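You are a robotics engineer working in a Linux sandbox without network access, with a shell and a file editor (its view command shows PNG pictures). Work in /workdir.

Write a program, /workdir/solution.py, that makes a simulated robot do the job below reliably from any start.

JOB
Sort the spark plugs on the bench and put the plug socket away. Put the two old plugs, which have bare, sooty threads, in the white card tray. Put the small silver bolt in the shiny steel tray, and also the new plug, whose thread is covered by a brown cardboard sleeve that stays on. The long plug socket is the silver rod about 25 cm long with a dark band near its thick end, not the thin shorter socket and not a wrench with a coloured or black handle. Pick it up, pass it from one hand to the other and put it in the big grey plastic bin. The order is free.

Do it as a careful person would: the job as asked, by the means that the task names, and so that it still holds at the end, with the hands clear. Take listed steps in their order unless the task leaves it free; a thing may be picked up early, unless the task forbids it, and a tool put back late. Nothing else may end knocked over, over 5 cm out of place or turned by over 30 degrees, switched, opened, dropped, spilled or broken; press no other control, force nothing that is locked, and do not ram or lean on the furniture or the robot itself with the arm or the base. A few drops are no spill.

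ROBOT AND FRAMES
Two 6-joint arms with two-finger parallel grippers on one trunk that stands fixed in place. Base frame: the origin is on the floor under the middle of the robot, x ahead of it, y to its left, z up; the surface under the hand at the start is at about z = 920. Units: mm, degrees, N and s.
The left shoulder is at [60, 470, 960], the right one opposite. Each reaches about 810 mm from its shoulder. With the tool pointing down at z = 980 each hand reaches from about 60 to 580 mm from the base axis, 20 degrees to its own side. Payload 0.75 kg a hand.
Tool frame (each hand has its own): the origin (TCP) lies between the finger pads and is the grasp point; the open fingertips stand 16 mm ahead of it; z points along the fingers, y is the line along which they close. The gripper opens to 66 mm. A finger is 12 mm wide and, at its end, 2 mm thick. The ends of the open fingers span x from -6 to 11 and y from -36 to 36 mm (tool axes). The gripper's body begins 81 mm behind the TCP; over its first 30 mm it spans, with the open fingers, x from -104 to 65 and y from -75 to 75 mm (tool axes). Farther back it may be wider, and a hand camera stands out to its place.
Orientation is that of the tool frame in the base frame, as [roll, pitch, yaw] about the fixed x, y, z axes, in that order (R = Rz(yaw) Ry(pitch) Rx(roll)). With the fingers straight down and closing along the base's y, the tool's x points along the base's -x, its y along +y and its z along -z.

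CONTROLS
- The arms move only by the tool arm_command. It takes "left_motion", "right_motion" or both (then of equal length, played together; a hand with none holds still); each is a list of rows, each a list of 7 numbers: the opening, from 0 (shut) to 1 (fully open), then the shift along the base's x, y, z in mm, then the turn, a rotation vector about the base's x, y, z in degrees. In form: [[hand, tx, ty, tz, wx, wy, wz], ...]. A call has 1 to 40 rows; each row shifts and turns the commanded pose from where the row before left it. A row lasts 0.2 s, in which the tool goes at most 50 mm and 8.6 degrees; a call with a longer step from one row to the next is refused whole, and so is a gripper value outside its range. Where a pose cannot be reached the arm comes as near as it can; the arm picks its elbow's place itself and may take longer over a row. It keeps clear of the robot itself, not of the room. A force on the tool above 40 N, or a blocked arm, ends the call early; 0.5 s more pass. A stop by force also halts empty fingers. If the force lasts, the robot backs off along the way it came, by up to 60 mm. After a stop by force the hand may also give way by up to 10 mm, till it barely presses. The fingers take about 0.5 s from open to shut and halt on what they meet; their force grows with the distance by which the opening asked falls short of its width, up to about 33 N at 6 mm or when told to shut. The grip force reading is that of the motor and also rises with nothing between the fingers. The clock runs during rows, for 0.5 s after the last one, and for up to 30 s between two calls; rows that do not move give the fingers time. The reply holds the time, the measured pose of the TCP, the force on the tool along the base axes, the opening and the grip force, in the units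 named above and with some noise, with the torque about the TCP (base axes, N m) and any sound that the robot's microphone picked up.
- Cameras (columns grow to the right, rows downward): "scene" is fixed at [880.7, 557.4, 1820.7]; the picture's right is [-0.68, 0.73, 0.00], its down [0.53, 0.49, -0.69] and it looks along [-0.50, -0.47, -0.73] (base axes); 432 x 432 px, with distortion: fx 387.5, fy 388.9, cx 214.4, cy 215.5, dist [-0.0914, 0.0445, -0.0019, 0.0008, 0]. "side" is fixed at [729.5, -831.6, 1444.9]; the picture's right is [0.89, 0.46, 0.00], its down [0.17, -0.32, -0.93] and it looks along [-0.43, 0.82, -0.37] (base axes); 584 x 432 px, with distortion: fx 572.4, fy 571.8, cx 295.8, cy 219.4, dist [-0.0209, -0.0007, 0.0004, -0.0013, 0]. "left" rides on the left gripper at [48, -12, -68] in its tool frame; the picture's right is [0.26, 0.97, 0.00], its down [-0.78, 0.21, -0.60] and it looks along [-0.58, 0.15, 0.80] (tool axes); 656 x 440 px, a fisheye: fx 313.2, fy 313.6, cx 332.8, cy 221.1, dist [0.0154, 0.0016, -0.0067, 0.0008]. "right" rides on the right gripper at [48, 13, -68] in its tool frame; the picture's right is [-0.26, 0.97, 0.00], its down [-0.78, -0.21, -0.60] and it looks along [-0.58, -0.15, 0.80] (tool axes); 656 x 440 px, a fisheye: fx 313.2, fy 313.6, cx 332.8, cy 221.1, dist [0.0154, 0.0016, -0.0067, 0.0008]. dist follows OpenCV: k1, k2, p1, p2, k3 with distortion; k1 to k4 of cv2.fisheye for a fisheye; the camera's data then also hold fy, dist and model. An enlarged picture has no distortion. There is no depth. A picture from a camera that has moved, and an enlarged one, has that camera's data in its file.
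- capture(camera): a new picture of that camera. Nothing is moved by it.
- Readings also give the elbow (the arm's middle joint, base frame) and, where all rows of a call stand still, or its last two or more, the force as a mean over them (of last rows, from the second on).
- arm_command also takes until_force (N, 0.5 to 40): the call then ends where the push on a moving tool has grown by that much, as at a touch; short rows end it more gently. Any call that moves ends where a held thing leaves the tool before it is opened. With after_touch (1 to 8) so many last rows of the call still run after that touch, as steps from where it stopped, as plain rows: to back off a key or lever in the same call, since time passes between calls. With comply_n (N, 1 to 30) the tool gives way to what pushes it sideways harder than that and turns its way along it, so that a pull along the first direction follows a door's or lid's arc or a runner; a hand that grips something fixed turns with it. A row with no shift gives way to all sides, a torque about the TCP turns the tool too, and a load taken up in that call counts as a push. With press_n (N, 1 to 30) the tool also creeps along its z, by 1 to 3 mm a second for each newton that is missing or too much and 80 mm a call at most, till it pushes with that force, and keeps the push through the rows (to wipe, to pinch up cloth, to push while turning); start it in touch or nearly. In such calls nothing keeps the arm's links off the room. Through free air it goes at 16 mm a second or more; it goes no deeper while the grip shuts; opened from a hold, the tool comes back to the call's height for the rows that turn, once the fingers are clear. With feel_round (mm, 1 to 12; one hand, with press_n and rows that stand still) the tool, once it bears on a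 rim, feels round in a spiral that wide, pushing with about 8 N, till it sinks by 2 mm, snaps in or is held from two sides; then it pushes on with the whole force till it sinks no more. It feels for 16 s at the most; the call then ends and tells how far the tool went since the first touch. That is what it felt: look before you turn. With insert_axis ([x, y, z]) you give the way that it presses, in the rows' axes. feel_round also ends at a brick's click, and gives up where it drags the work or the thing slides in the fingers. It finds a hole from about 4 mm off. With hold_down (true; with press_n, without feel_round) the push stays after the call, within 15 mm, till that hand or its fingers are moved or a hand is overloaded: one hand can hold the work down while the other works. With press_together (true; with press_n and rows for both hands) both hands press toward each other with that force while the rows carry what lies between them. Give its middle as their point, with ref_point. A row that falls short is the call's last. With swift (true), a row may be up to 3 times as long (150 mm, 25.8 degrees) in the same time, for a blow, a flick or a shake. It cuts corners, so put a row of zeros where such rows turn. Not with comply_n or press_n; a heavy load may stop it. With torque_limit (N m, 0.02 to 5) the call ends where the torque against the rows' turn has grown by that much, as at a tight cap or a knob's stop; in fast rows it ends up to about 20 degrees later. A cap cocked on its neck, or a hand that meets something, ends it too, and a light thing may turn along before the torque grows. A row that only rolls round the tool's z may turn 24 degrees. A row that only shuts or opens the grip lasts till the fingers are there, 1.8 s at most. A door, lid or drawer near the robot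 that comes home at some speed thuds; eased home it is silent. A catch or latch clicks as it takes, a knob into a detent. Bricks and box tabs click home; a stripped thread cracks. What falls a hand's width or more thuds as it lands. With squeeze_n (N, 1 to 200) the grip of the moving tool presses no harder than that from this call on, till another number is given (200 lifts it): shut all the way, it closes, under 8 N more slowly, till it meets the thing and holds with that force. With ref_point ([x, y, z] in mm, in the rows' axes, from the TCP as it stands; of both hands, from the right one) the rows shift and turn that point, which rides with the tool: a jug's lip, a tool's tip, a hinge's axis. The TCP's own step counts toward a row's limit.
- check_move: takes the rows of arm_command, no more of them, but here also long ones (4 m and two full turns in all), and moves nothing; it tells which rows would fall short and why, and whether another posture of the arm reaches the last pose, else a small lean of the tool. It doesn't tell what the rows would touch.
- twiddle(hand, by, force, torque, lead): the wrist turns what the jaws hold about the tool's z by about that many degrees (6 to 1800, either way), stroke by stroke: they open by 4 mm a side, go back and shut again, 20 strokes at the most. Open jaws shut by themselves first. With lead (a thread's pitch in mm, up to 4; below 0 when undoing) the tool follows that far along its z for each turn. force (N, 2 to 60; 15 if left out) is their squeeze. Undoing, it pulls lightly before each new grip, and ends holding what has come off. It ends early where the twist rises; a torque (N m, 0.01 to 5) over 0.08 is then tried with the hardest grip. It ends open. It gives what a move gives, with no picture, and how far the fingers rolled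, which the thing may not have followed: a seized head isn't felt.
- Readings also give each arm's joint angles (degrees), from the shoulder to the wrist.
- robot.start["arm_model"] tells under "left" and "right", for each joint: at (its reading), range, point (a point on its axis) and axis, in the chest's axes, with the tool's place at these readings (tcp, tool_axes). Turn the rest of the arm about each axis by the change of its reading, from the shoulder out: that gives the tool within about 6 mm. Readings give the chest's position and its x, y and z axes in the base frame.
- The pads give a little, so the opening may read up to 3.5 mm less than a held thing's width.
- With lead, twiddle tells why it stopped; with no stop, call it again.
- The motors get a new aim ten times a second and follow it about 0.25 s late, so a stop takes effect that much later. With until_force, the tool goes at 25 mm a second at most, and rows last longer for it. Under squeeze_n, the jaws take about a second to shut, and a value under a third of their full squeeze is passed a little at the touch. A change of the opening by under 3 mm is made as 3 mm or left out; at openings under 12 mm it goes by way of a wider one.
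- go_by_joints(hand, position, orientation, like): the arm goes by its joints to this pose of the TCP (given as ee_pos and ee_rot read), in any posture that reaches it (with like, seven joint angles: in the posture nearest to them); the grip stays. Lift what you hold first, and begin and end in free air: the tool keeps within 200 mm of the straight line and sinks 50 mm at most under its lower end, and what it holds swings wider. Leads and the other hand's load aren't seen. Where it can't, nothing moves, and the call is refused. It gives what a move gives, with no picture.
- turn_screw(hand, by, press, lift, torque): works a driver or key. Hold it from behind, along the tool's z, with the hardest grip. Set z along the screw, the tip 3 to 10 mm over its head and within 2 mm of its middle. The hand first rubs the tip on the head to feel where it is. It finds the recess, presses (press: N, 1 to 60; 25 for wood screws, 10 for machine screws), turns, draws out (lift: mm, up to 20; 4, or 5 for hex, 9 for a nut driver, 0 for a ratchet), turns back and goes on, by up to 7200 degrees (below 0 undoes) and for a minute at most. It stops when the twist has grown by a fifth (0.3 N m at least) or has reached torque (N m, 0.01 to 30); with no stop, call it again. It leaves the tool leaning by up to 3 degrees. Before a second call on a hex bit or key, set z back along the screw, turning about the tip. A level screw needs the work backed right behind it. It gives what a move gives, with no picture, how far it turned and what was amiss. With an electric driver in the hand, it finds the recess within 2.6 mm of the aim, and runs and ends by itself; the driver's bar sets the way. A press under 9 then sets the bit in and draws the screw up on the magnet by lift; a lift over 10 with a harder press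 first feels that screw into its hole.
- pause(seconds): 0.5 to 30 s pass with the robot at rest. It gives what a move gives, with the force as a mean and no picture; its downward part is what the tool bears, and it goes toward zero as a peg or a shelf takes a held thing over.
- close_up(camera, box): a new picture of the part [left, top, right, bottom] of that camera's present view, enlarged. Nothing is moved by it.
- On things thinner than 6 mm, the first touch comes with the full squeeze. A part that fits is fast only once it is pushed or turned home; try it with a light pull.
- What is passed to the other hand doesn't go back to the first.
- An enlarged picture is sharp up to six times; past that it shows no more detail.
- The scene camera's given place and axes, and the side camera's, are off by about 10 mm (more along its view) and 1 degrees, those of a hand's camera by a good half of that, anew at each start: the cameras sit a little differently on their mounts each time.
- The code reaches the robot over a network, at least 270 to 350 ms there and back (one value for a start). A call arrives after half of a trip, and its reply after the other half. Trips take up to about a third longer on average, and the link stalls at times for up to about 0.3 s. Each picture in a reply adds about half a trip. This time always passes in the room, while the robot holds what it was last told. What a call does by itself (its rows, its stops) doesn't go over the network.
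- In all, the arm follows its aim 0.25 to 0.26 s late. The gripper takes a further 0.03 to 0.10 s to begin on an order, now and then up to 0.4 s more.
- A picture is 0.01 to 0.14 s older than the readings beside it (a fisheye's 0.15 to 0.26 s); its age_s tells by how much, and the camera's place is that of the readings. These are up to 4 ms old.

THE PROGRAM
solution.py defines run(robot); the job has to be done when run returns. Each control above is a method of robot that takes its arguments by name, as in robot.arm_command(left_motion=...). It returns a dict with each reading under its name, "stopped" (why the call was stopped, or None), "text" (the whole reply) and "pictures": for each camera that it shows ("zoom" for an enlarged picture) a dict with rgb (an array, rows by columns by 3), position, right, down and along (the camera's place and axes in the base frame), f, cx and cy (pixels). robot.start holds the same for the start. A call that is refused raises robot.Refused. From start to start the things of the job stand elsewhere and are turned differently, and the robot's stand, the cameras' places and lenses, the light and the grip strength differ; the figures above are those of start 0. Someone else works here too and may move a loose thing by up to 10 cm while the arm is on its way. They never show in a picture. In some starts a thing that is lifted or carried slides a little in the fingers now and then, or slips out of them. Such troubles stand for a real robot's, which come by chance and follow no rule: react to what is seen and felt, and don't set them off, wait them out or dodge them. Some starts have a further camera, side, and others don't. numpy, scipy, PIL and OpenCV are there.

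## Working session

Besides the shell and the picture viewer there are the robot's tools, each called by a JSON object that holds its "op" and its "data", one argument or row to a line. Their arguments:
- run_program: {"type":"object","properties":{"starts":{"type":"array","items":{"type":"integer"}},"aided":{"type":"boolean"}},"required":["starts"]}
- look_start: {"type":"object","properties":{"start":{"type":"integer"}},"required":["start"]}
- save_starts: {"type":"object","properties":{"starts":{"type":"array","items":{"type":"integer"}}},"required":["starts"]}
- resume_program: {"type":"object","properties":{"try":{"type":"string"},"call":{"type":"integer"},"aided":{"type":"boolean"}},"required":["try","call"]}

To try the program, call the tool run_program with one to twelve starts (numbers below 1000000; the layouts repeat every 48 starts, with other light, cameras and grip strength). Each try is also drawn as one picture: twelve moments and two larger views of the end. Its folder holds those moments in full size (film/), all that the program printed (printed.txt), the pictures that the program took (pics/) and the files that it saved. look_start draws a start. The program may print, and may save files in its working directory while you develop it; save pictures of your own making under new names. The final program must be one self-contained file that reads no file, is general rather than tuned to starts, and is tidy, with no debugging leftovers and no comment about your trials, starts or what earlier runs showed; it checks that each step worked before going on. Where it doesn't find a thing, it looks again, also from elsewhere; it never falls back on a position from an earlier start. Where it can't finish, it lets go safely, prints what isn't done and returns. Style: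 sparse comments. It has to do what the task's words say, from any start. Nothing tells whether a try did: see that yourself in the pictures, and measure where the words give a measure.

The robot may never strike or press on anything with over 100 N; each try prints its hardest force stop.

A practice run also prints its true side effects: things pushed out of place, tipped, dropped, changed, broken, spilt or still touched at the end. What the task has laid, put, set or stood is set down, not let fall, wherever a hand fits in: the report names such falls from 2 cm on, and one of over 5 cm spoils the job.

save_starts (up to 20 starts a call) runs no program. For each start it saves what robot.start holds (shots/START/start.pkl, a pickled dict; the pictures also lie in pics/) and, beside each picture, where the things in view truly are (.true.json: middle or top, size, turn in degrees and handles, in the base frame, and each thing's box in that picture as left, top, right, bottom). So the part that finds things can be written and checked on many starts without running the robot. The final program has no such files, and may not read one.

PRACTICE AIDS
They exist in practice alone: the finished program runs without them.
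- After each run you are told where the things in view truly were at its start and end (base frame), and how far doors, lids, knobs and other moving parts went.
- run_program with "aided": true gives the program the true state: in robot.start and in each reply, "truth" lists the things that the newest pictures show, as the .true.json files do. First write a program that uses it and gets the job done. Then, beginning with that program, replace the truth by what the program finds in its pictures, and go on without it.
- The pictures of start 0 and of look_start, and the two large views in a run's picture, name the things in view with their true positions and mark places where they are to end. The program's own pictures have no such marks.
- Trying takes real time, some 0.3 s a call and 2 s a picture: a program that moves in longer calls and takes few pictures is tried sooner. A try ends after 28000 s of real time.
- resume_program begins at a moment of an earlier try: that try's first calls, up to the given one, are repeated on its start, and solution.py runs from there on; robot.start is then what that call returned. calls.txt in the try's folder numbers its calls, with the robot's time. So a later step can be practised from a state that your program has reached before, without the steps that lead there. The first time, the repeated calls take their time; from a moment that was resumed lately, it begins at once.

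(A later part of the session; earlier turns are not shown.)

```bash
cd /workdir/dev; wc -l p*.py dbg.py; cat p1_geometry.py p2_camera.py
```

```text
  145 p1_geometry.py
  299 p2_camera.py
  273 p3_things.py
  332 p4_plan.py
  153 p5_arm.py
  178 p6_sight.py
  409 p7_job.py
   94 dbg.py
 1883 total
"""Sorts the spark plugs and the bolt into their trays, hands the plug socket over and lays it in the bin.

Units are mm and degrees; poses are 4 x 4 matrices in the base frame unless a name says otherwise.
"""
import collections
import copy
import itertools

import cv2
import numpy as np
from scipy.spatial import cKDTree
from scipy.spatial.transform import Rotation

BENCH = 920.0
UP = np.array([0.0, 0.0, 1.0])
SIDE = {'left': 1.0, 'right': -1.0}
OTHER = {'left': 'right', 'right': 'left'}
SHOULDER = {hand: np.array([60.0, 470.0 * side, 960.0]) for hand, side in SIDE.items()}
UPPER_ARM, FOREARM, WRIST = np.array([60.0, 0.0, 300.0]), 300.0, 200.0
JOINT_LOW = np.array([-120.0, -95.0, 28.0, -160.0, 10.0, -166.0])
JOINT_HIGH = np.array([120.0, 65.0, 168.0, 160.0, 120.0, 166.0])
FULL_OPEN = 66.0
PAD = np.array([3.0, 0.0, 16.0])  # midway between the fingertips, in the tool frame


class Trouble(Exception):
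    """A step didn't work out."""


class Stopped(Trouble):
    """A move ended early."""


class OutOfReach(Trouble):
    """No plan gets the hand to where it has to go."""


# ---------------------------------------------------------------- geometry

def turn(axis, angle):
    """Rotation matrices about the coordinate axis 0, 1 or 2."""
    a = np.radians(angle)
    i, j = (axis + 1) % 3, (axis + 2) % 3
    R = np.zeros(np.shape(a) + (3, 3))
    R[..., axis, axis] = 1
    R[..., i, i] = R[..., j, j] = np.cos(a)
    R[..., j, i], R[..., i, j] = np.sin(a), -np.sin(a)
    return R


def pose(R=np.eye(3), p=(0, 0, 0)):
    T = np.zeros(np.broadcast_shapes(np.shape(R)[:-2], np.shape(p)[:-1]) + (4, 4))
    T[..., :3, :3], T[..., :3, 3], T[..., 3, 3] = R, p, 1
    return T


def inverse(T):
    R = np.swapaxes(T[..., :3, :3], -1, -2)
    return pose(R, -(R @ T[..., :3, 3:])[..., 0])


def carry(T, points):
    return np.asarray(points, float) @ np.swapaxes(T[..., :3, :3], -1, -2) + T[..., None, :3, 3]


def shifted(T, step):
    return pose(T[..., :3, :3], T[..., :3, 3] + step)


def spin(vector):
    return Rotation.from_rotvec(vector, degrees=True).as_matrix()


def nudged(T, change):
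    """T shifted by change[:3] and turned about its own origin by change[3:]."""
    return pose(spin(change[..., 3:]) @ T[..., :3, :3], T[..., :3, 3] + change[..., :3])


def between(A, B):
    """The shift and rotation vector that lead from A to B."""
    twist = Rotation.from_matrix(B[:3, :3] @ A[:3, :3].T).as_rotvec(degrees=True)
    return np.r_[B[:3, 3] - A[:3, 3], twist]


def length(v):
    return np.linalg.norm(v, axis=-1)


def ramp(value, low, high):
    return np.clip((value - low) / (high - low), 0, 1)


def forward(q):
    """The tool's pose and the elbow's place, relative to the shoulder."""
    heading = turn(2, q[..., 0])
    elbow = heading @ turn(1, q[..., 1]) @ UPPER_ARM
    fore = heading @ turn(1, q[..., 1] + q[..., 2])
    R = fore @ turn(2, q[..., 3]) @ turn(1, q[..., 4]) @ turn(2, q[..., 5])
    return pose(R, elbow + FOREARM * fore[..., 2] + WRIST * R[..., 2]), elbow


def backward(T):
    """Joint angles for a tool pose relative to the shoulder; where it is too far, the elbow is out of range."""
    w = T[..., :3, 3] - WRIST * T[..., :3, 2]
    a, b, d = length(UPPER_ARM), FOREARM, length(w)
    heading = np.degrees(np.arctan2(w[..., 1], w[..., 0]))
    slope = np.arctan2(length(w[..., :2]), w[..., 2])
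    upper = slope - np.arccos(np.clip((a * a + d * d - b * b) / (2 * a * d), -1, 1))
    fore = np.degrees(slope + np.arccos(np.clip((b * b + d * d - a * a) / (2 * b * d), -1, 1)))
    shoulder = np.degrees(upper - np.arctan2(UPPER_ARM[0], UPPER_ARM[2]))
    M = turn(1, -fore) @ turn(2, -heading) @ T[..., :3, :3]
    wrist = np.degrees([np.arctan2(M[..., 1, 2], M[..., 0, 2]), np.arccos(np.clip(M[..., 2, 2], -1, 1)),
                        np.arctan2(M[..., 2, 1], -M[..., 2, 0])])
    return np.stack([heading, shoulder, fore - shoulder - 0.3 * np.maximum(d - a - b, 0), *wrist], -1)


def along_path(corners, stride):
    """Joint angles along straight legs between corners, at most about a stride apart at the tool."""
    path = []
    for a, b in zip(corners, corners[1:]):
        tools = forward(np.linspace(a, b, 9))[0]
        longest = max(length(np.diff(tools[:, :3, 3], axis=0)).max() * 8 / stride, length(b - a) / 7, 1e-3)
        path += list(np.linspace(a, b, int(np.ceil(longest)) + 1)[1:])
    return path


def joint_room(q):
    return np.minimum(q - JOINT_LOW, JOINT_HIGH - q).min(-1)


def evolve(score, seeds, spread, rng, rounds=10, brood=30, shrink=0.08):
    """Improves each seed by a narrowing random search; returns them with their scores, best first."""
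    X = np.array(seeds, float)
    for k in np.geomspace(1, shrink, rounds):
        Y = X[:, None] + rng.normal(size=(len(X), brood, X.shape[1])) * spread * k
        Y[:, 0] = X
        marks = score(Y.reshape(-1, X.shape[1])).reshape(len(X), brood)
        X, best = Y[np.arange(len(X)), marks.argmax(1)], marks.max(1)
    order = np.argsort(-best)
    return X[order], best[order]


def in_batches(function, X, size=3000):
    return np.concatenate([function(X[i:i + size]) for i in range(0, len(X), size)])


# ---------------------------------------------------------------- pictures

def blur(image, sigma):
    return cv2.GaussianBlur(image, (0, 0), sigma)


def shrunk(mask, size):
    return cv2.erode(mask.astype(np.uint8), np.ones((size, size))) > 0


def stated_pose(picture):
    axes = np.stack([picture['right'], picture['down'], picture['along']], 1)
    return pose(Rotation.from_matrix(axes).as_matrix(), picture['position'])


def project(picture, eye, points):
    d = (np.asarray(points, float) - eye[:3, 3]) @ eye[:3, :3]
    x, y, z = d[..., 0], d[..., 1], d[..., 2]
    k = picture.get('dist')
    if picture.get('model') == 'fisheye':
        r = np.hypot(x, y) + 1e-9
        angle = np.arctan2(r, z)
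        t = np.minimum(angle ** 2, 1.7)
        gain = angle * (1 + t * (k[0] + t * (k[1] + t * (k[2] + t * k[3])))) / r
        u, v = x * gain, y * gain
    else:
        u, v = x / np.maximum(z, 1), y / np.maximum(z, 1)
        if k is not None:
            t = np.minimum(u * u + v * v, 1)
            gain = 1 + t * (k[0] + t * (k[1] + t * k[4]))
            u, v = (u * gain + 2 * k[2] * u * v + k[3] * (t + 2 * u * u),
                    v * gain + 2 * k[3] * u * v + k[2] * (t + 2 * v * v))
    pixels = np.stack([picture['f'] * u + picture['cx'], picture.get('fy', picture['f']) * v + picture['cy']], -1)
    return np.clip(pixels, -2e4, 2e4).astype(np.float32)


def stitch(tiles):
    """One large picture out of close-ups of a fixed camera."""
    f = float(np.median([t['f'] for t in tiles]))
    corners = np.array([(np.array([[0, 0], t['rgb'].shape[1::-1]]) - [t['cx'], t['cy']]) * f / t['f'] for t in tiles])
    low = corners.min((0, 1))
    size = tuple(int(n) for n in corners.max((0, 1)) - low)
    total = np.zeros(size[::-1] + (4,), np.float32)
    for tile, (corner, _) in zip(tiles, corners):
        layer = np.dstack([tile['rgb'], np.ones(tile['rgb'].shape[:2])]).astype(np.float32)
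        total += cv2.warpAffine(layer, np.c_[np.eye(2) * f / tile['f'], corner - low], size)
    rgb = (total[..., :3] / np.maximum(total[..., 3:], 1e-3)).astype(np.uint8)
    return {'rgb': rgb, 'f': f, 'cx': -low[0], 'cy': -low[1], 'covered': total[..., 3] > 0.5}


class Grid:
    """A rectangle of the bench, sampled with rows along x and columns along y."""

    def __init__(self, low, high, step):
        self.low, self.step = np.array(low, float), step
        axes = [np.arange(a, b, step) for a, b in zip(low, high)]
        self.xy = np.stack(np.meshgrid(*axes, indexing='ij'), -1)

    def points(self, height=0.0):
        return np.dstack([self.xy, np.full(self.xy.shape[:2], BENCH + height)])

    def read(self, layer, xy):
        index = ((xy - self.low) / self.step).astype(np.float32)
        return cv2.remap(layer, index[..., 1], index[..., 0], cv2.INTER_LINEAR, borderMode=cv2.BORDER_REPLICATE)


class View:
    """A picture with its camera's pose, as brightness, yellowness and redness relative to the bench's wood."""

    def __init__(self, picture, eye, hidden=()):
        self.picture, self.eye = picture, eye
        rgb = np.log(blur(picture['rgb'].astype(np.float32), 0.7) + 6)
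        rows, columns = np.indices(rgb.shape[:2])
        self.seen = np.array(picture.get('covered', rows >= 0), np.uint8)
        if picture.get('model') == 'fisheye':
            self.seen[np.hypot(columns - picture['cx'], rows - picture['cy']) > 1.04 * picture['f']] = 0
        self.seen = self.around(hidden)
        light, yellow, red = rgb.mean(-1), rgb[..., 0] - rgb[..., 2], rgb[..., 0] - rgb[..., 1]
        woody = (self.seen > 0) & (yellow > 0.15) & (red > -0.02) & (red < 0.65 * yellow) & (light > 3.9)
        if woody.sum() < 500:
            woody = rows >= 0
        for _ in range(2):
            tone = [np.median(layer[woody][::5]) for layer in (light, yellow, red)]
            woody &= yellow >= min(0.7 * tone[1], tone[1])
        scale = max(tone[1], 0.25)
        off_hue = red - tone[2] - (yellow - tone[1]) * tone[2] / scale
        self.colour = np.dstack([light - tone[0], (yellow - tone[1]) / scale, off_hue]).astype(np.float32)

    def around(self, parts):
        seen = self.seen.copy()
        for part in parts:
            ahead = part[(part - self.eye[:3, 3]) @ self.eye[:3, 2] > 3]
            if len(ahead) > 2:
                cv2.fillConvexPoly(seen, cv2.convexHull(self.pixels(ahead).astype(np.int32)), 0)
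        return seen

    def without(self, parts):
        """The same view, blind where these convex parts show."""
        view = copy.copy(self)
        view.seen = self.around(parts)
        return view

    def into(self, hull, walls, floor):
        """The view into a container, with its floor taken for the bench."""
        view = self.without(walls)
        view.seen, view.eye = view.seen & ~self.around([hull]), inverse(floor) @ self.eye
        return view

    def pixels(self, points):
        return project(self.picture, self.eye, points)

    def flat(self, grid, height=0.0, coarsest=4.5, flattest=0.0):
        """The picture laid on a level plane; its fourth layer tells what was seen finely and steeply enough."""
        points = grid.points(height)
        pixels = self.pixels(points)
        colour, seen = (cv2.remap(layer, pixels, None, cv2.INTER_LINEAR) for layer in (self.colour, self.seen))
        distance, drop = length(points - self.eye[:3, 3]), self.eye[2, 3] - BENCH - height
        usable = (distance ** 2 < coarsest * self.picture['f'] * drop) & (drop > flattest * distance)
        return np.dstack([colour, seen * usable])


def wood_of(sheet):
    """How much each spot looks like bare bench, from 0 to 1."""
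    light, yellow, off_hue = sheet[..., 0], sheet[..., 1], sheet[..., 2]
    return (ramp(yellow, -0.6, -0.35) * ramp(light, -1.3, -0.9) * ramp(abs(off_hue), 0.16, 0.09)
            * ramp(yellow, 1.3, 0.9))


def grain_of(sheet, mask):
    """The wood's pattern as slopes along x and y, each scaled to its local strength."""
    weight = mask.astype(np.float32)

    def mean(layer, sigma):
        return blur(layer * weight, sigma) / (blur(weight, sigma) + 1e-4)

    pattern = mean(sheet[..., 0], 1.5) - mean(sheet[..., 0], 8)
    slopes = [g / np.sqrt(mean(g * g, 10) + 1e-6) for g in np.gradient(pattern)]
    return np.dstack(slopes) * shrunk(mask, 3)[..., None]


def ground_shift(points, centre):
    """How points laid on the bench move as the camera at centre shifts and turns."""
    ray = points - centre
    slide = np.zeros((len(points), 2, 3))
    slide[:, 0, 0] = slide[:, 1, 1] = 1
    slide[:, :, 2] = -ray[:, :2] / ray[:, 2:]
    return np.concatenate([slide, np.radians(np.cross(ray[:, None], slide))], 2)


def match_grain(view, chart, spread, rng):
    """Corrects a view's pose till its wood grain lies on the chart's; returns the fit and the points that share in it."""
    ahead = view.eye[:2, 3] + 130 * view.eye[:2, 2]
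    grid = Grid(ahead - 340, ahead + 340, 2.0)
    points = grid.points()

    def bare(sheet):
        return shrunk((wood_of(sheet) > 0.7) & (sheet[..., 3] > 0.99), 5)

    known = chart.flat(grid)
    known_bare, half = bare(known), 12
    known_grain = grain_of(known, known_bare)
    for reach in (int(10 + 7 * spread[3]), 7):
        sheet = view.flat(grid)
        mask = bare(sheet)
        grain, padded = grain_of(sheet, mask), np.pad(known_grain, ((reach, reach), (reach, reach), (0, 0)))
        starts = range(0, len(mask) - 2 * half, 16)
        cells = [(i, j) for i in starts for j in starts if mask[i:i + 2 * half, j:j + 2 * half].mean() > 0.35]
        if len(cells) < 5:
            return 0.0, None
        size = 2 * (half + reach)
        fits = np.array([cv2.matchTemplate(padded[i:i + size, j:j + size], grain[i:i + 2 * half, j:j + 2 * half],
                                           cv2.TM_CCORR) for i, j in cells]) / (8 * half ** 2)
        fits = np.pad(fits, ((0, 0), (1, 1), (1, 1)))
        shift = ground_shift(np.array([points[i + half, j + half] for i, j in cells]), view.eye[:3, 3]) / grid.step

        def score(X):
            index = np.rint(X @ shift.reshape(-1, 6).T).astype(int).reshape(len(X), -1, 2) + reach + 1
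            index = np.clip(index, 0, 2 * reach + 2)
            return fits[np.arange(len(cells)), index[..., 0], index[..., 1]].sum(1) - 0.05 * length(X / spread) ** 2

        seeds = rng.normal(size=(20000, 6)) * spread
        seeds = seeds[np.argsort(-in_batches(score, seeds))[:60]]
        view.eye = nudged(view.eye, evolve(score, seeds, spread / 2, rng, 14, 40)[0][0])
        spread = np.array([3, 3, 3, 0.7, 0.7, 0.7])
    for _ in range(4):
        sheet = view.flat(grid)
        mask = bare(sheet) & known_bare
        a, b = grain_of(sheet, mask), grain_of(known, mask)
        mask = shrunk(mask, 5)
        if mask.sum() < 1500:
            return 0.0, None
        slopes = np.stack([g[mask] for g in np.gradient((a + b) / 2, grid.step, axis=(0, 1))], -1)
        A = (slopes @ ground_shift(points[mask], view.eye[:3, 3])).reshape(-1, 6)
        miss = (a - b)[mask].ravel()
        weighted = A.T / (1 + miss ** 2)
        view.eye = nudged(view.eye, 1.4 * np.linalg.solve(weighted @ A + np.eye(6), weighted @ miss))
    return min(np.corrcoef(a[mask][:, k], b[mask][:, k])[0, 1] for k in (0, 1)), points[mask]


# ---------------------------------------------------------------- calibration

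def finger_edges():
    """Points on the outline of the open fingers' ends as the hand camera sees it, and the outline's direction."""
    points, ways = [], []
    for side in (1, -1):
        for a, b, count in (((-1.9, 33, 16), (-16.4, 36.9, -25), 10), ((7.9, 33, 16), (-1.9, 33, 16), 4),
                            ((13.5, 47.1, -12), (7.9, 35, 16), 8)):
            a, b = np.multiply(a, (1, side, 1)), np.multiply(b, (1, side, 1))
            points += list(np.linspace(a, b, count + 2)[1:-1])
            ways += [(b - a) * side / length(b - a)] * count
    return np.array(points), np.array(ways)


class Rig:
    """Where the hands and cameras truly are: their errors are fitted to all pictures matched so far."""
    SCENE_SPREAD = [10, 10, 10, 1, 1, 1]
    # joint zeros, the shoulder's place and turn, the camera's place and turn about the fingertips
    ARM_SPREAD = [0.7, 0.7, 0.7, 2, 2, 2, 2, 2, 2, 0.3, 0.3, 0.3, 0.6, 0.6, 1, 0.5, 0.5, 0.5]
    SPREAD = np.array(SCENE_SPREAD + 2 * ARM_SPREAD)

    def __init__(self, scene_picture):
        self.stated = stated_pose(scene_picture)
        self.errors = np.zeros(len(self.SPREAD))
        self.matches = {hand: [] for hand in SIDE}
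        self.mounts = {}
        for hand, s in SIDE.items():
            axes = [[0.256 * s, -0.7756, -0.577], [0.9667, 0.2054 * s, 0.1528 * s], [0, -0.5968, 0.8024]]
            self.mounts[hand] = pose(Rotation.from_matrix(axes).as_matrix(), [47.6, -12.5 * s, -68.1])

    def arm_errors(self, hand, errors=None):
        errors = self.errors if errors is None else errors
        return errors[6:24] if hand == 'left' else errors[24:]

    def scene(self, errors=None):
        return nudged(self.stated, (self.errors if errors is None else errors)[:6])

    def base(self, hand, errors=None):
        return nudged(pose(p=SHOULDER[hand]), self.arm_errors(hand, errors)[6:12])

    def tool(self, hand, q, errors=None):
        return self.base(hand, errors) @ forward(q + self.arm_errors(hand, errors)[:6])[0]

    def elbow(self, hand, q):
        return forward(q)[1] + SHOULDER[hand]

    def joints(self, hand, T):
        return backward(inverse(self.base(hand)) @ T) - self.arm_errors(hand)[:6]

    def eye(self, hand, q, errors=None):
        play = nudged(pose(p=PAD), self.arm_errors(hand, errors)[12:]) @ pose(p=-PAD)
        return self.tool(hand, q, errors) @ play @ self.mounts[hand]

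    def fit_mount(self, hand, pictures, rng):
        """Finds the camera's place on the hand from the outline of the open fingers; tells how well it shows."""
        light = blur(np.log(np.max([p['rgb'].mean(-1) for p in pictures], 0) + 10).astype(np.float32), 1.0)
        points, ways = finger_edges()

        def contrast(X, gap):
            u, ahead = (project(pictures[0], self.mounts[hand], p - X[:, None]) for p in (points, points + ways))
            normal = (ahead - u)[..., ::-1] * np.float32([-gap, gap]) / length(ahead - u)[..., None]
            outer, inner = (cv2.remap(light, v[..., 0], v[..., 1], cv2.INTER_LINEAR) for v in (u + normal, u - normal))
            return np.clip(np.exp(outer) - np.exp(inner), -30, 25 * gap).mean(1) / (25 * gap)

        seeds = rng.normal(size=(6000, 3)) * [6, 5, 9]
        seeds = seeds[np.argsort(-contrast(seeds, 5))[:10]]
        seeds, marks = evolve(lambda X: contrast(X, 3), seeds, np.array([1.5, 1.5, 2.5]), rng)
        found = evolve(lambda X: contrast(X, 1.2), seeds[:3], np.array([0.6, 0.6, 1.0]), rng)[0][0]
        if marks[0] > 0.45:
            self.mounts[hand] = shifted(self.mounts[hand], found)
        return marks[0]

    def misses(self, hand, errors):
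        q, from_hand, from_scene, slack = (np.array(column) for column in zip(*self.matches[hand]))

        def on_bench(eye, rays):
            centre = eye[..., None, :3, 3]
            rays = carry(eye, rays) - centre
            return centre[..., :2] + rays[..., :2] * (BENCH - centre[..., 2:]) / rays[..., 2:]

        return (on_bench(self.eye(hand, q, errors), from_hand) - on_bench(self.scene(errors), from_scene)) / slack

    def learn(self, hand, q, eye, scene, points, rng):
        """Takes in that the cameras at eye and scene both saw these bench points."""
        points = points[rng.choice(len(points), 16)]
        ray = points - eye[:3, 3]
        slack = 1.5 + 0.004 * length(ray) ** 2 / -ray[:, 2]
        self.matches[hand].append((q, carry(inverse(eye), points), carry(inverse(scene), points), slack[:, None]))

        def misses(errors):
            return np.concatenate([self.misses(h, errors).reshape(-1, 32) for h in SIDE if self.matches[h]])

        for _ in range(3):
            now = misses(self.errors)
            slopes = np.array([misses(self.errors + 0.01 * step) - now for step in np.diag(self.SPREAD)]) / 0.01
            trust = 1 / np.sqrt(1 + (now ** 2).mean(1, keepdims=True))
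            A, b = (slopes * trust).reshape(len(slopes), -1), (now * trust).ravel()
            self.errors -= self.SPREAD * np.linalg.solve(A @ A.T + np.eye(len(A)), A @ b + self.errors / self.SPREAD)
```

```bash
cd /workdir/dev; cat p3_things.py
```

```text
# ---------------------------------------------------------------- shapes of the robot

def loft(near, far, spacing=17):
    """Points on the skin of a body between two rectangles (z, x0, x1, y0, y1) of the tool frame."""
    near, far = np.array(near, float), np.array(far, float)
    levels = np.linspace(near, far, int(np.ceil(abs(far[0] - near[0]) / spacing)) + 1)
    points = []
    for i, (z, x0, x1, y0, y1) in enumerate(levels):
        xs, ys = (np.linspace(a, b, int(np.ceil(abs(b - a) / spacing)) + 1) for a, b in ((x0, x1), (y0, y1)))
        points += [(x, y, z) for x in xs for y in ys if i == 0 or x in (x0, x1) or y in (y0, y1)]
    return np.array(points)


FINGER = [loft((16, -2, 8, 0, 2), (-12, -12, 15, 2, 15), 10), loft((-12, -12, 15, 2, 15), (-38, -29, 26, 2, 27), 14),
          loft((-48, -29, 26, 2, 27), (-73, -22, 17, 2, 25))]
BODY = [loft((-73, -22, 17, -76, 76), (-102, -26, 21, -76, 76)),
        loft((-99, -42, 28, -55, 55), (-103, -42, 28, -55, 55), 24),
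        loft((-66, 46, 58, -24, 24), (-92, 38, 65, -24, 24)),
        loft((-92, -110, -95, -25, 25), (-114, -120, -62, -25, 25)),
        loft((-125, -100, 12, -25, 25), (-140, -72, 25, -32, 32), 24),
        loft((-165, -42, 32, -36, 36), (-218, -32, 32, -36, 36), 24)]


def fingers(opening):
    return [(part + [0, opening / 2, 0]) * [1, side, 1] for part in FINGER for side in (1, -1)]


def block(T, half):
    return carry(T, np.array([(x, y, z) for x in (-1, 1) for y in (-1, 1) for z in (-1, 1)]) * half)


def arm_parts(hand, tool, elbow, opening):
    """Convex pieces that cover one arm."""
    cube = block(pose(), 36)
    wrist = tool[:3, 3] - WRIST * tool[:3, 2]
    links = [(SHOULDER[hand] - 60 * UP, elbow), (elbow, wrist)]
    return ([carry(tool, part) for part in fingers(opening) + BODY]
            + [np.concatenate([cube + a, cube + b]) for a, b in links])


# ---------------------------------------------------------------- what the things look like

def strip(start, end, offsets, step=4):
    return np.array([(s, d, 90) for s in np.arange(start, end + 0.1, step) for d in offsets], float)


def flanks(start, end, offset, step=6):
    return strip(start, end, (-offset, offset), step)


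def outline(half_x, half_y, corner=8, step=10):
    """Points (x, y, direction of the normal) on a rectangle's sides."""
    xs, ys = (np.linspace(corner - h, h - corner, int(2 * h / step)) for h in (half_x, half_y))
    return np.array([(x, s * half_y, 90) for x in xs for s in (-1, 1)] + [(s * half_x, y, 0) for y in ys for s in (-1, 1)])


def plug_marks(look, start, end):
    z = [7]
    return [('white', z, strip(-35, -11, (-2, 2)), 1), ('wood', z, strip(-7, 12, (-3, 0, 3)), -1),
            ('wood', z, strip(-43, -39, [0]), -0.3), (look, z, strip(start, end, (-3, 3)), 2),
            (look, z, flanks(start, end, 15), -0.7), (look, z, strip(-35, -11, [0]), -0.5),
            ('wood', z, np.r_[flanks(-42, -14, 10), flanks(-6, 42, 14)], 1), ('wood', z, strip(-54, 54, [0], 108), 0.4),
            ('edge', z, np.r_[flanks(-36, -10, 6), flanks(-5, 42, 8)], 1)]


def contained_plug_marks(look, start, end):
    z = [7]
    return [('white', z, strip(-35, -11, (-2, 2)), 1), (look, z, strip(start, end, (-3, 3)), 2),
            (look, z, flanks(start, end, 15), -0.7), (look, z, strip(-35, -11, [0]), -0.5),
            ('edge', z, np.r_[flanks(-36, -10, 6), flanks(-5, 42, 8)], 1.5)]


def tray_marks(half_x, half_y, height, corner):
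    top = [height]
    return [('grey', top, np.r_[outline(half_x - 5, half_y - 5, corner), outline(half_x - 25, half_y - 25)], 1),
            ('wood', [0, height], outline(half_x + 6, half_y + 6, corner), 1),
            ('edge', top, outline(half_x - 1, half_y - 1, corner), 1.5)]


def bin_marks():
    rim = outline(116, 73.5)
    front = rim[:, 0] == 116
    notch = rim[front & (abs(rim[:, 1]) < 55)]
    return [('grey', [69, 125], np.r_[outline(109, 67, step=16), outline(80, 40, step=24)], 1),
            ('grey', [0], outline(109, 67, step=16), 1),
            ('wood', [0, 125], outline(126, 83, step=16), 1), ('edge', [125], rim[~front], 2),
            ('edge', [125], notch, -0.6), ('edge', [69], notch, 0.6), ('edge', [125], notch * [-1, 1, 1], 0.5)]


class Kind:
    """size is half the length and half the width; marks are (look, heights, points, weight) in the thing's frame."""

    def __init__(self, name, size, height, marks, sure, home=None, hold=None):
        self.name, self.size, self.height, self.marks = name, np.array(size, float), height, marks
        self.sure, self.home, self.hold, self.opening = sure, home, hold, 2 * size[1] + 19
        self.coarsest, self.flattest = min(4.5, 0.4 * size[1]), 0.52 if home else 0.2

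    def contained(self, marks, sure):
        """Notes what it looks like on a container's floor."""
        self.inside = Kind(self.name, self.size, self.height, marks, sure, self.home, self.hold)


WHITE_TRAY = Kind('white tray', (70, 45), 30, tray_marks(70, 45, 30, 6) + [
    ('dark', [30], outline(64, 39), -0.5), ('white', [0, 30], outline(50, 28), 0.3)], 0.74)
STEEL_TRAY = Kind('steel tray', (75, 55), 25, tray_marks(75, 55, 25, 16), 0.76)
BIN = Kind('bin', (117.5, 75), 125, bin_marks(), 0.45)
BIN_FOOT, BIN_SLOPE = np.array([-102.0, 0.0, 13.0]), 17
OLD_PLUG = Kind('old plug', (46, 7.5), 7.5, plug_marks('dark', 24, 40), 0.75, WHITE_TRAY, (-28, -2, 28, 10))
NEW_PLUG = Kind('new plug', (47, 7.5), 7.5, plug_marks('card', 18, 44), 0.72, STEEL_TRAY, (-28, -4, 0, 10))
BOLT = Kind('bolt', (14, 4), 4.5, [
    ('grey', [5], np.r_[strip(-11, 11, [0], 2), flanks(-11, -8, 2.5, 3)], 2), ('dark', [5], strip(-11, 11, [0]), -0.5),
    ('wood', [5], np.r_[flanks(-4, 14, 7.5, 3), flanks(-14, -6, 11, 4)], 1.2),
    ('wood', [5], strip(-19, 19, (-3, 3), 38), 0.8), ('clear', [5], outline(22, 15, 1, 2.5), 1.3),
    ('edge', [5], flanks(-3, 12, 3.5, 3), 0.7)], 0.78, STEEL_TRAY, (-8, -5, -2, 3))
SOCKET = Kind('plug socket', (125, 8), 9, [
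    ('grey', [9], np.r_[strip(-115, 2, (-2, 2), 9), strip(68, 118, (-4, 4), 10)], 1.5),
    ('dark', [9], strip(14, 54, (-3, 3), 5), 1.2), ('dark', [9], np.r_[strip(-40, 0, [0], 8), strip(72, 112, [0], 8)], -0.7),
    ('wood', [9], np.r_[flanks(-95, 0, 13, 12), flanks(12, 120, 18, 12)], 1),
    ('wood', [9], strip(-136, 136, (-4, 4), 272), 0.6),
    ('edge', [9], np.r_[flanks(-98, 4, 6.5, 10), flanks(14, 120, 9.5, 10)], 1)], 0.66, BIN, (-60, 10, 75, 22))
OLD_PLUG.contained(contained_plug_marks('dark', 24, 40), 0.6)
NEW_PLUG.contained(contained_plug_marks('wood', 18, 44), 0.6)
BOLT.contained([('edge', [5], np.r_[flanks(-3, 12, 3.2, 2), flanks(-12, -8, 5, 2)], 2),
                ('edge', [5], np.array([(s, d, 0) for s in (-14, 14) for d in (-2, 0, 2)], float), 1),
                ('edge', [5], np.r_[flanks(18, 26, 3.2, 2), flanks(-26, -18, 4, 2)], -0.7)], 0.4)
SOCKET.contained([('dark', [9], strip(14, 54, (-3, 3), 5), 1), ('dark', [9], strip(72, 112, [0], 8), -0.5),
                  ('edge', [9], np.r_[flanks(-98, 4, 6, 10), flanks(14, 120, 9, 10)], 2)], 0.45)
WANTED = [BIN, WHITE_TRAY, STEEL_TRAY, SOCKET, NEW_PLUG, OLD_PLUG, OLD_PLUG, BOLT]


class Thing:
    """place is x, y and yaw; score tells how well it matched in the pictures, shown how much of it they showed."""

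    def __init__(self, kind, place, within=None, score=1.0, shown=1.0):
        self.kind, self.place, self.within = kind, np.array(place, float), within
        self.score, self.shown, self.awaits = score, shown, 0

    @property
    def axis(self):
        return self.floor(self.kind, self.within) @ shifted(self.frame, self.kind.height * UP)

    @staticmethod
    def floor(kind, container):
        """What takes a thing from lying on the bench to lying in a container: the plug socket lies aslant in the bin."""
        if container and container.kind is BIN and kind is SOCKET:
            foot = container.frame @ pose(p=BIN_FOOT)
            return foot @ pose(turn(1, -BIN_SLOPE)) @ pose(p=(BIN_FOOT[2] - kind.height) * UP) @ inverse(foot)
        return pose(p=2 * UP if container else 0 * UP)

    @property
    def frame(self):
        return pose(turn(2, self.place[2]), [*self.place[:2], BENCH])

    def outside(self, xy):
        """How far points lie outside the footprint; below zero within it."""
        x, y, c, s = np.float32([*self.place[:2], *self.frame[:2, 0]])
        dx, dy = xy[..., 0] - x, xy[..., 1] - y
        return np.maximum(abs(c * dx + s * dy) - float(self.kind.size[0]), abs(c * dy - s * dx) - float(self.kind.size[1]))

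    def hull(self, margin=0):
        middle = self.kind.height if self.kind.home else self.kind.height / 2
        return block(self.axis @ pose(p=(middle - self.kind.height) * UP), np.r_[self.kind.size, middle] + margin)

    def walls(self):
        x, y, z = *self.kind.size, self.kind.height / 2
        front = z / 2 if self.kind is BIN else z
        return [block(self.frame @ pose(p=(a * x, b * y, h)), (1 if a else x, 1 if b else y, h))
                for a, b, h in ((1, 0, front), (-1, 0, z), (0, 1, z), (0, -1, z))]


class Evidence:
    """What several views together show on level planes over a grid, each look rated from -1 to 1."""

    def __init__(self, views, grid, kind):
        self.views, self.grid, self.kind, self.planes = views, grid, kind, {}

    def plane(self, height):
        if height not in self.planes:
            total, seen = 0, 0
            for view in self.views:
                sheet = view.flat(self.grid, height, self.kind.coarsest, self.kind.flattest)
                weight = shrunk(sheet[..., 3] > 0.9, 3)[..., None].astype(np.float32)
                total, seen = total + weight * self.looks(sheet), seen + weight
            layers = blur(total / np.maximum(seen, 1), 0.9)
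            self.planes[height] = dict(zip(('wood', 'grey', 'white', 'dark', 'card', 'edge0', 'edge45'),
                                           cv2.split(layers)), seen=np.minimum(seen[..., 0], 1))
        return self.planes[height]

    def looks(self, sheet):
        light, yellow = sheet[..., 0], sheet[..., 1]
        wood = wood_of(sheet)
        plain = ramp(yellow, -0.3, -0.6)
        grey = np.maximum(plain, ramp(light, -0.9, -1.3)) * ramp(yellow, -3.8, -3)
        around = blur(yellow * wood, 25 / self.grid.step) / (blur(wood, 25 / self.grid.step) + 0.05)
        card = ramp(yellow - around, 0.1, 0.33) * ramp(light, -0.75, -0.45) * ramp(abs(sheet[..., 2]), 0.25, 0.15)
        classes = [wood * (1 - 0.5 * card), grey, plain * ramp(light, -0.25, 0.1), ramp(light, -0.6, -1.2), card]
        gx, gy = np.gradient(blur(np.dstack([light, 0.35 * np.clip(yellow, -2, 0.8)]), 0.8), axis=(0, 1))
        xx, yy, xy = (gx * gx).sum(-1), (gy * gy).sum(-1), (gx * gy).sum(-1)
        strength = xx + yy + 0.05 ** 2
        return np.dstack([2 * c - 1 for c in classes] + [(xx - yy) / strength, 2 * xy / strength]).astype(np.float32)

    def rate(self, marks, places, coverage=False):
        angle = np.radians(places[:, 2:3])
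        c, s = np.cos(angle), np.sin(angle)
        total = 0
        for look, heights, points, weight in marks:
            x, y = points[:, 0], points[:, 1]
            xy = np.stack([places[:, 0:1] + c * x - s * y, places[:, 1:2] + s * x + c * y], -1)
            if coverage:
                value, weight = self.grid.read(self.plane(heights[-1])['seen'], xy), abs(weight)
            elif look == 'edge':
                plane, twice = self.plane(heights[0]), 2 * (angle + np.radians(points[:, 2]))
                value = self.grid.read(plane['edge0'], xy) * np.cos(twice) + self.grid.read(plane['edge45'], xy) * np.sin(twice)
            elif look == 'clear':
                value = np.sort(self.grid.read(self.plane(heights[0])['wood'], xy), 1)[:, :2]
            else:
                value = np.max([self.grid.read(self.plane(z)[look], xy) for z in heights], 0)
            total = total + weight * value.mean(1)
        return total / sum(abs(mark[3]) for mark in marks)


def spot(kind, views, low, high, rng, within=None, facing=None):
    """The likeliest place of a kind of thing with its middle between low and high."""
    marks, reach = (kind.inside if within else kind).marks, length(kind.size)
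    step = 3.5 if kind.home is None else 1.5
    coarse = Evidence(views, Grid(np.subtract(low, reach + 15), np.add(high, reach + 15), step), kind)
    plane = coarse.plane(marks[0][1][-1])
    xy = Grid(low, high, 2 * step).xy
    if within:
        usable = (coarse.grid.read(plane['seen'], xy) > 0.5) & (within.outside(xy) < 0)
    else:
        near_wood = coarse.grid.read(blur(np.maximum(plane['wood'], 0), 60 / step), xy)
        usable = (coarse.grid.read(plane['wood'], xy) < 0.3) & (near_wood > 0.08)
    flips = [0, 180] if facing is None and (kind.home or kind is BIN) else [0]
    angles = (facing or 0) + np.arange(-90, flips[-1] + 90, min(3.4 * step / np.radians(reach), 15))
    seeds = np.array(np.broadcast_arrays(xy[usable][:, None, 0], xy[usable][:, None, 1], angles)).reshape(3, -1).T
    if not len(seeds):
        return Thing(kind, [*low, 0], within, 0, 0)
    for thinning, kept in ((5, 6000), (1, 600)):
        sparse = [(look, z, points[::thinning], weight) for look, z, points, weight in marks]
        seeds = seeds[np.argsort(-in_batches(lambda X: coarse.rate(sparse, X), seeds))[:kept]]
    spread = np.array([1.5 * step, 1.5 * step, 1.5 * step / np.radians(reach)])
    seeds = evolve(lambda X: coarse.rate(marks, X), apart(seeds, 24, 10, 20), spread, rng)[0]
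    found = [settle(kind, views, seed + np.outer(flips, UP), step, rng, within) for seed in apart(seeds, 4, 15, 360)]
    return max(found, key=lambda thing: thing.score)


def settle(kind, views, seeds, spread, rng, within=None):
    """The thing that fits best near some places."""
    marks, reach, seeds = (kind.inside if within else kind).marks, length(kind.size), np.array(seeds)
    grid = Grid(seeds[:, :2].min(0) - reach - 30, seeds[:, :2].max(0) + reach + 30, 0.8 if kind.home else 1.2)
    evidence = Evidence(views, grid, kind)
    spread = spread * np.array([1, 1, 1 / np.radians(reach)])
    best, score = evolve(lambda X: evidence.rate(marks, X), np.repeat(seeds, 3, 0), spread, rng, 14, shrink=0.05)
    shown = evidence.rate(marks, best[:1], True)[0]
    thing = Thing(kind, best[0], within, score[0] / max(shown, 0.7), shown)
    if kind.home and len(views) == 1:
        # the marks lie on its round back, which a slanting view shifts along its axis
        eye = carry(inverse(thing.frame), [views[0].eye[:3, 3]])[0]
        thing.place[:2] += 0.7 * kind.height * np.clip(eye[0] / length(eye[1:]), -1.6, 1.6) * thing.frame[:2, 0]
    return thing


def apart(places, count, distance, angle):
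    """The first places that differ from each other by a distance or an angle."""
    kept = places[:1]
    for place in places[1:]:
        if len(kept) < count and ((length(kept[:, :2] - place[:2]) > distance)
                                  | (abs((kept[:, 2] - place[2] + 180) % 360 - 180) > angle)).all():
            kept = np.vstack([kept, place])
    return kept
```

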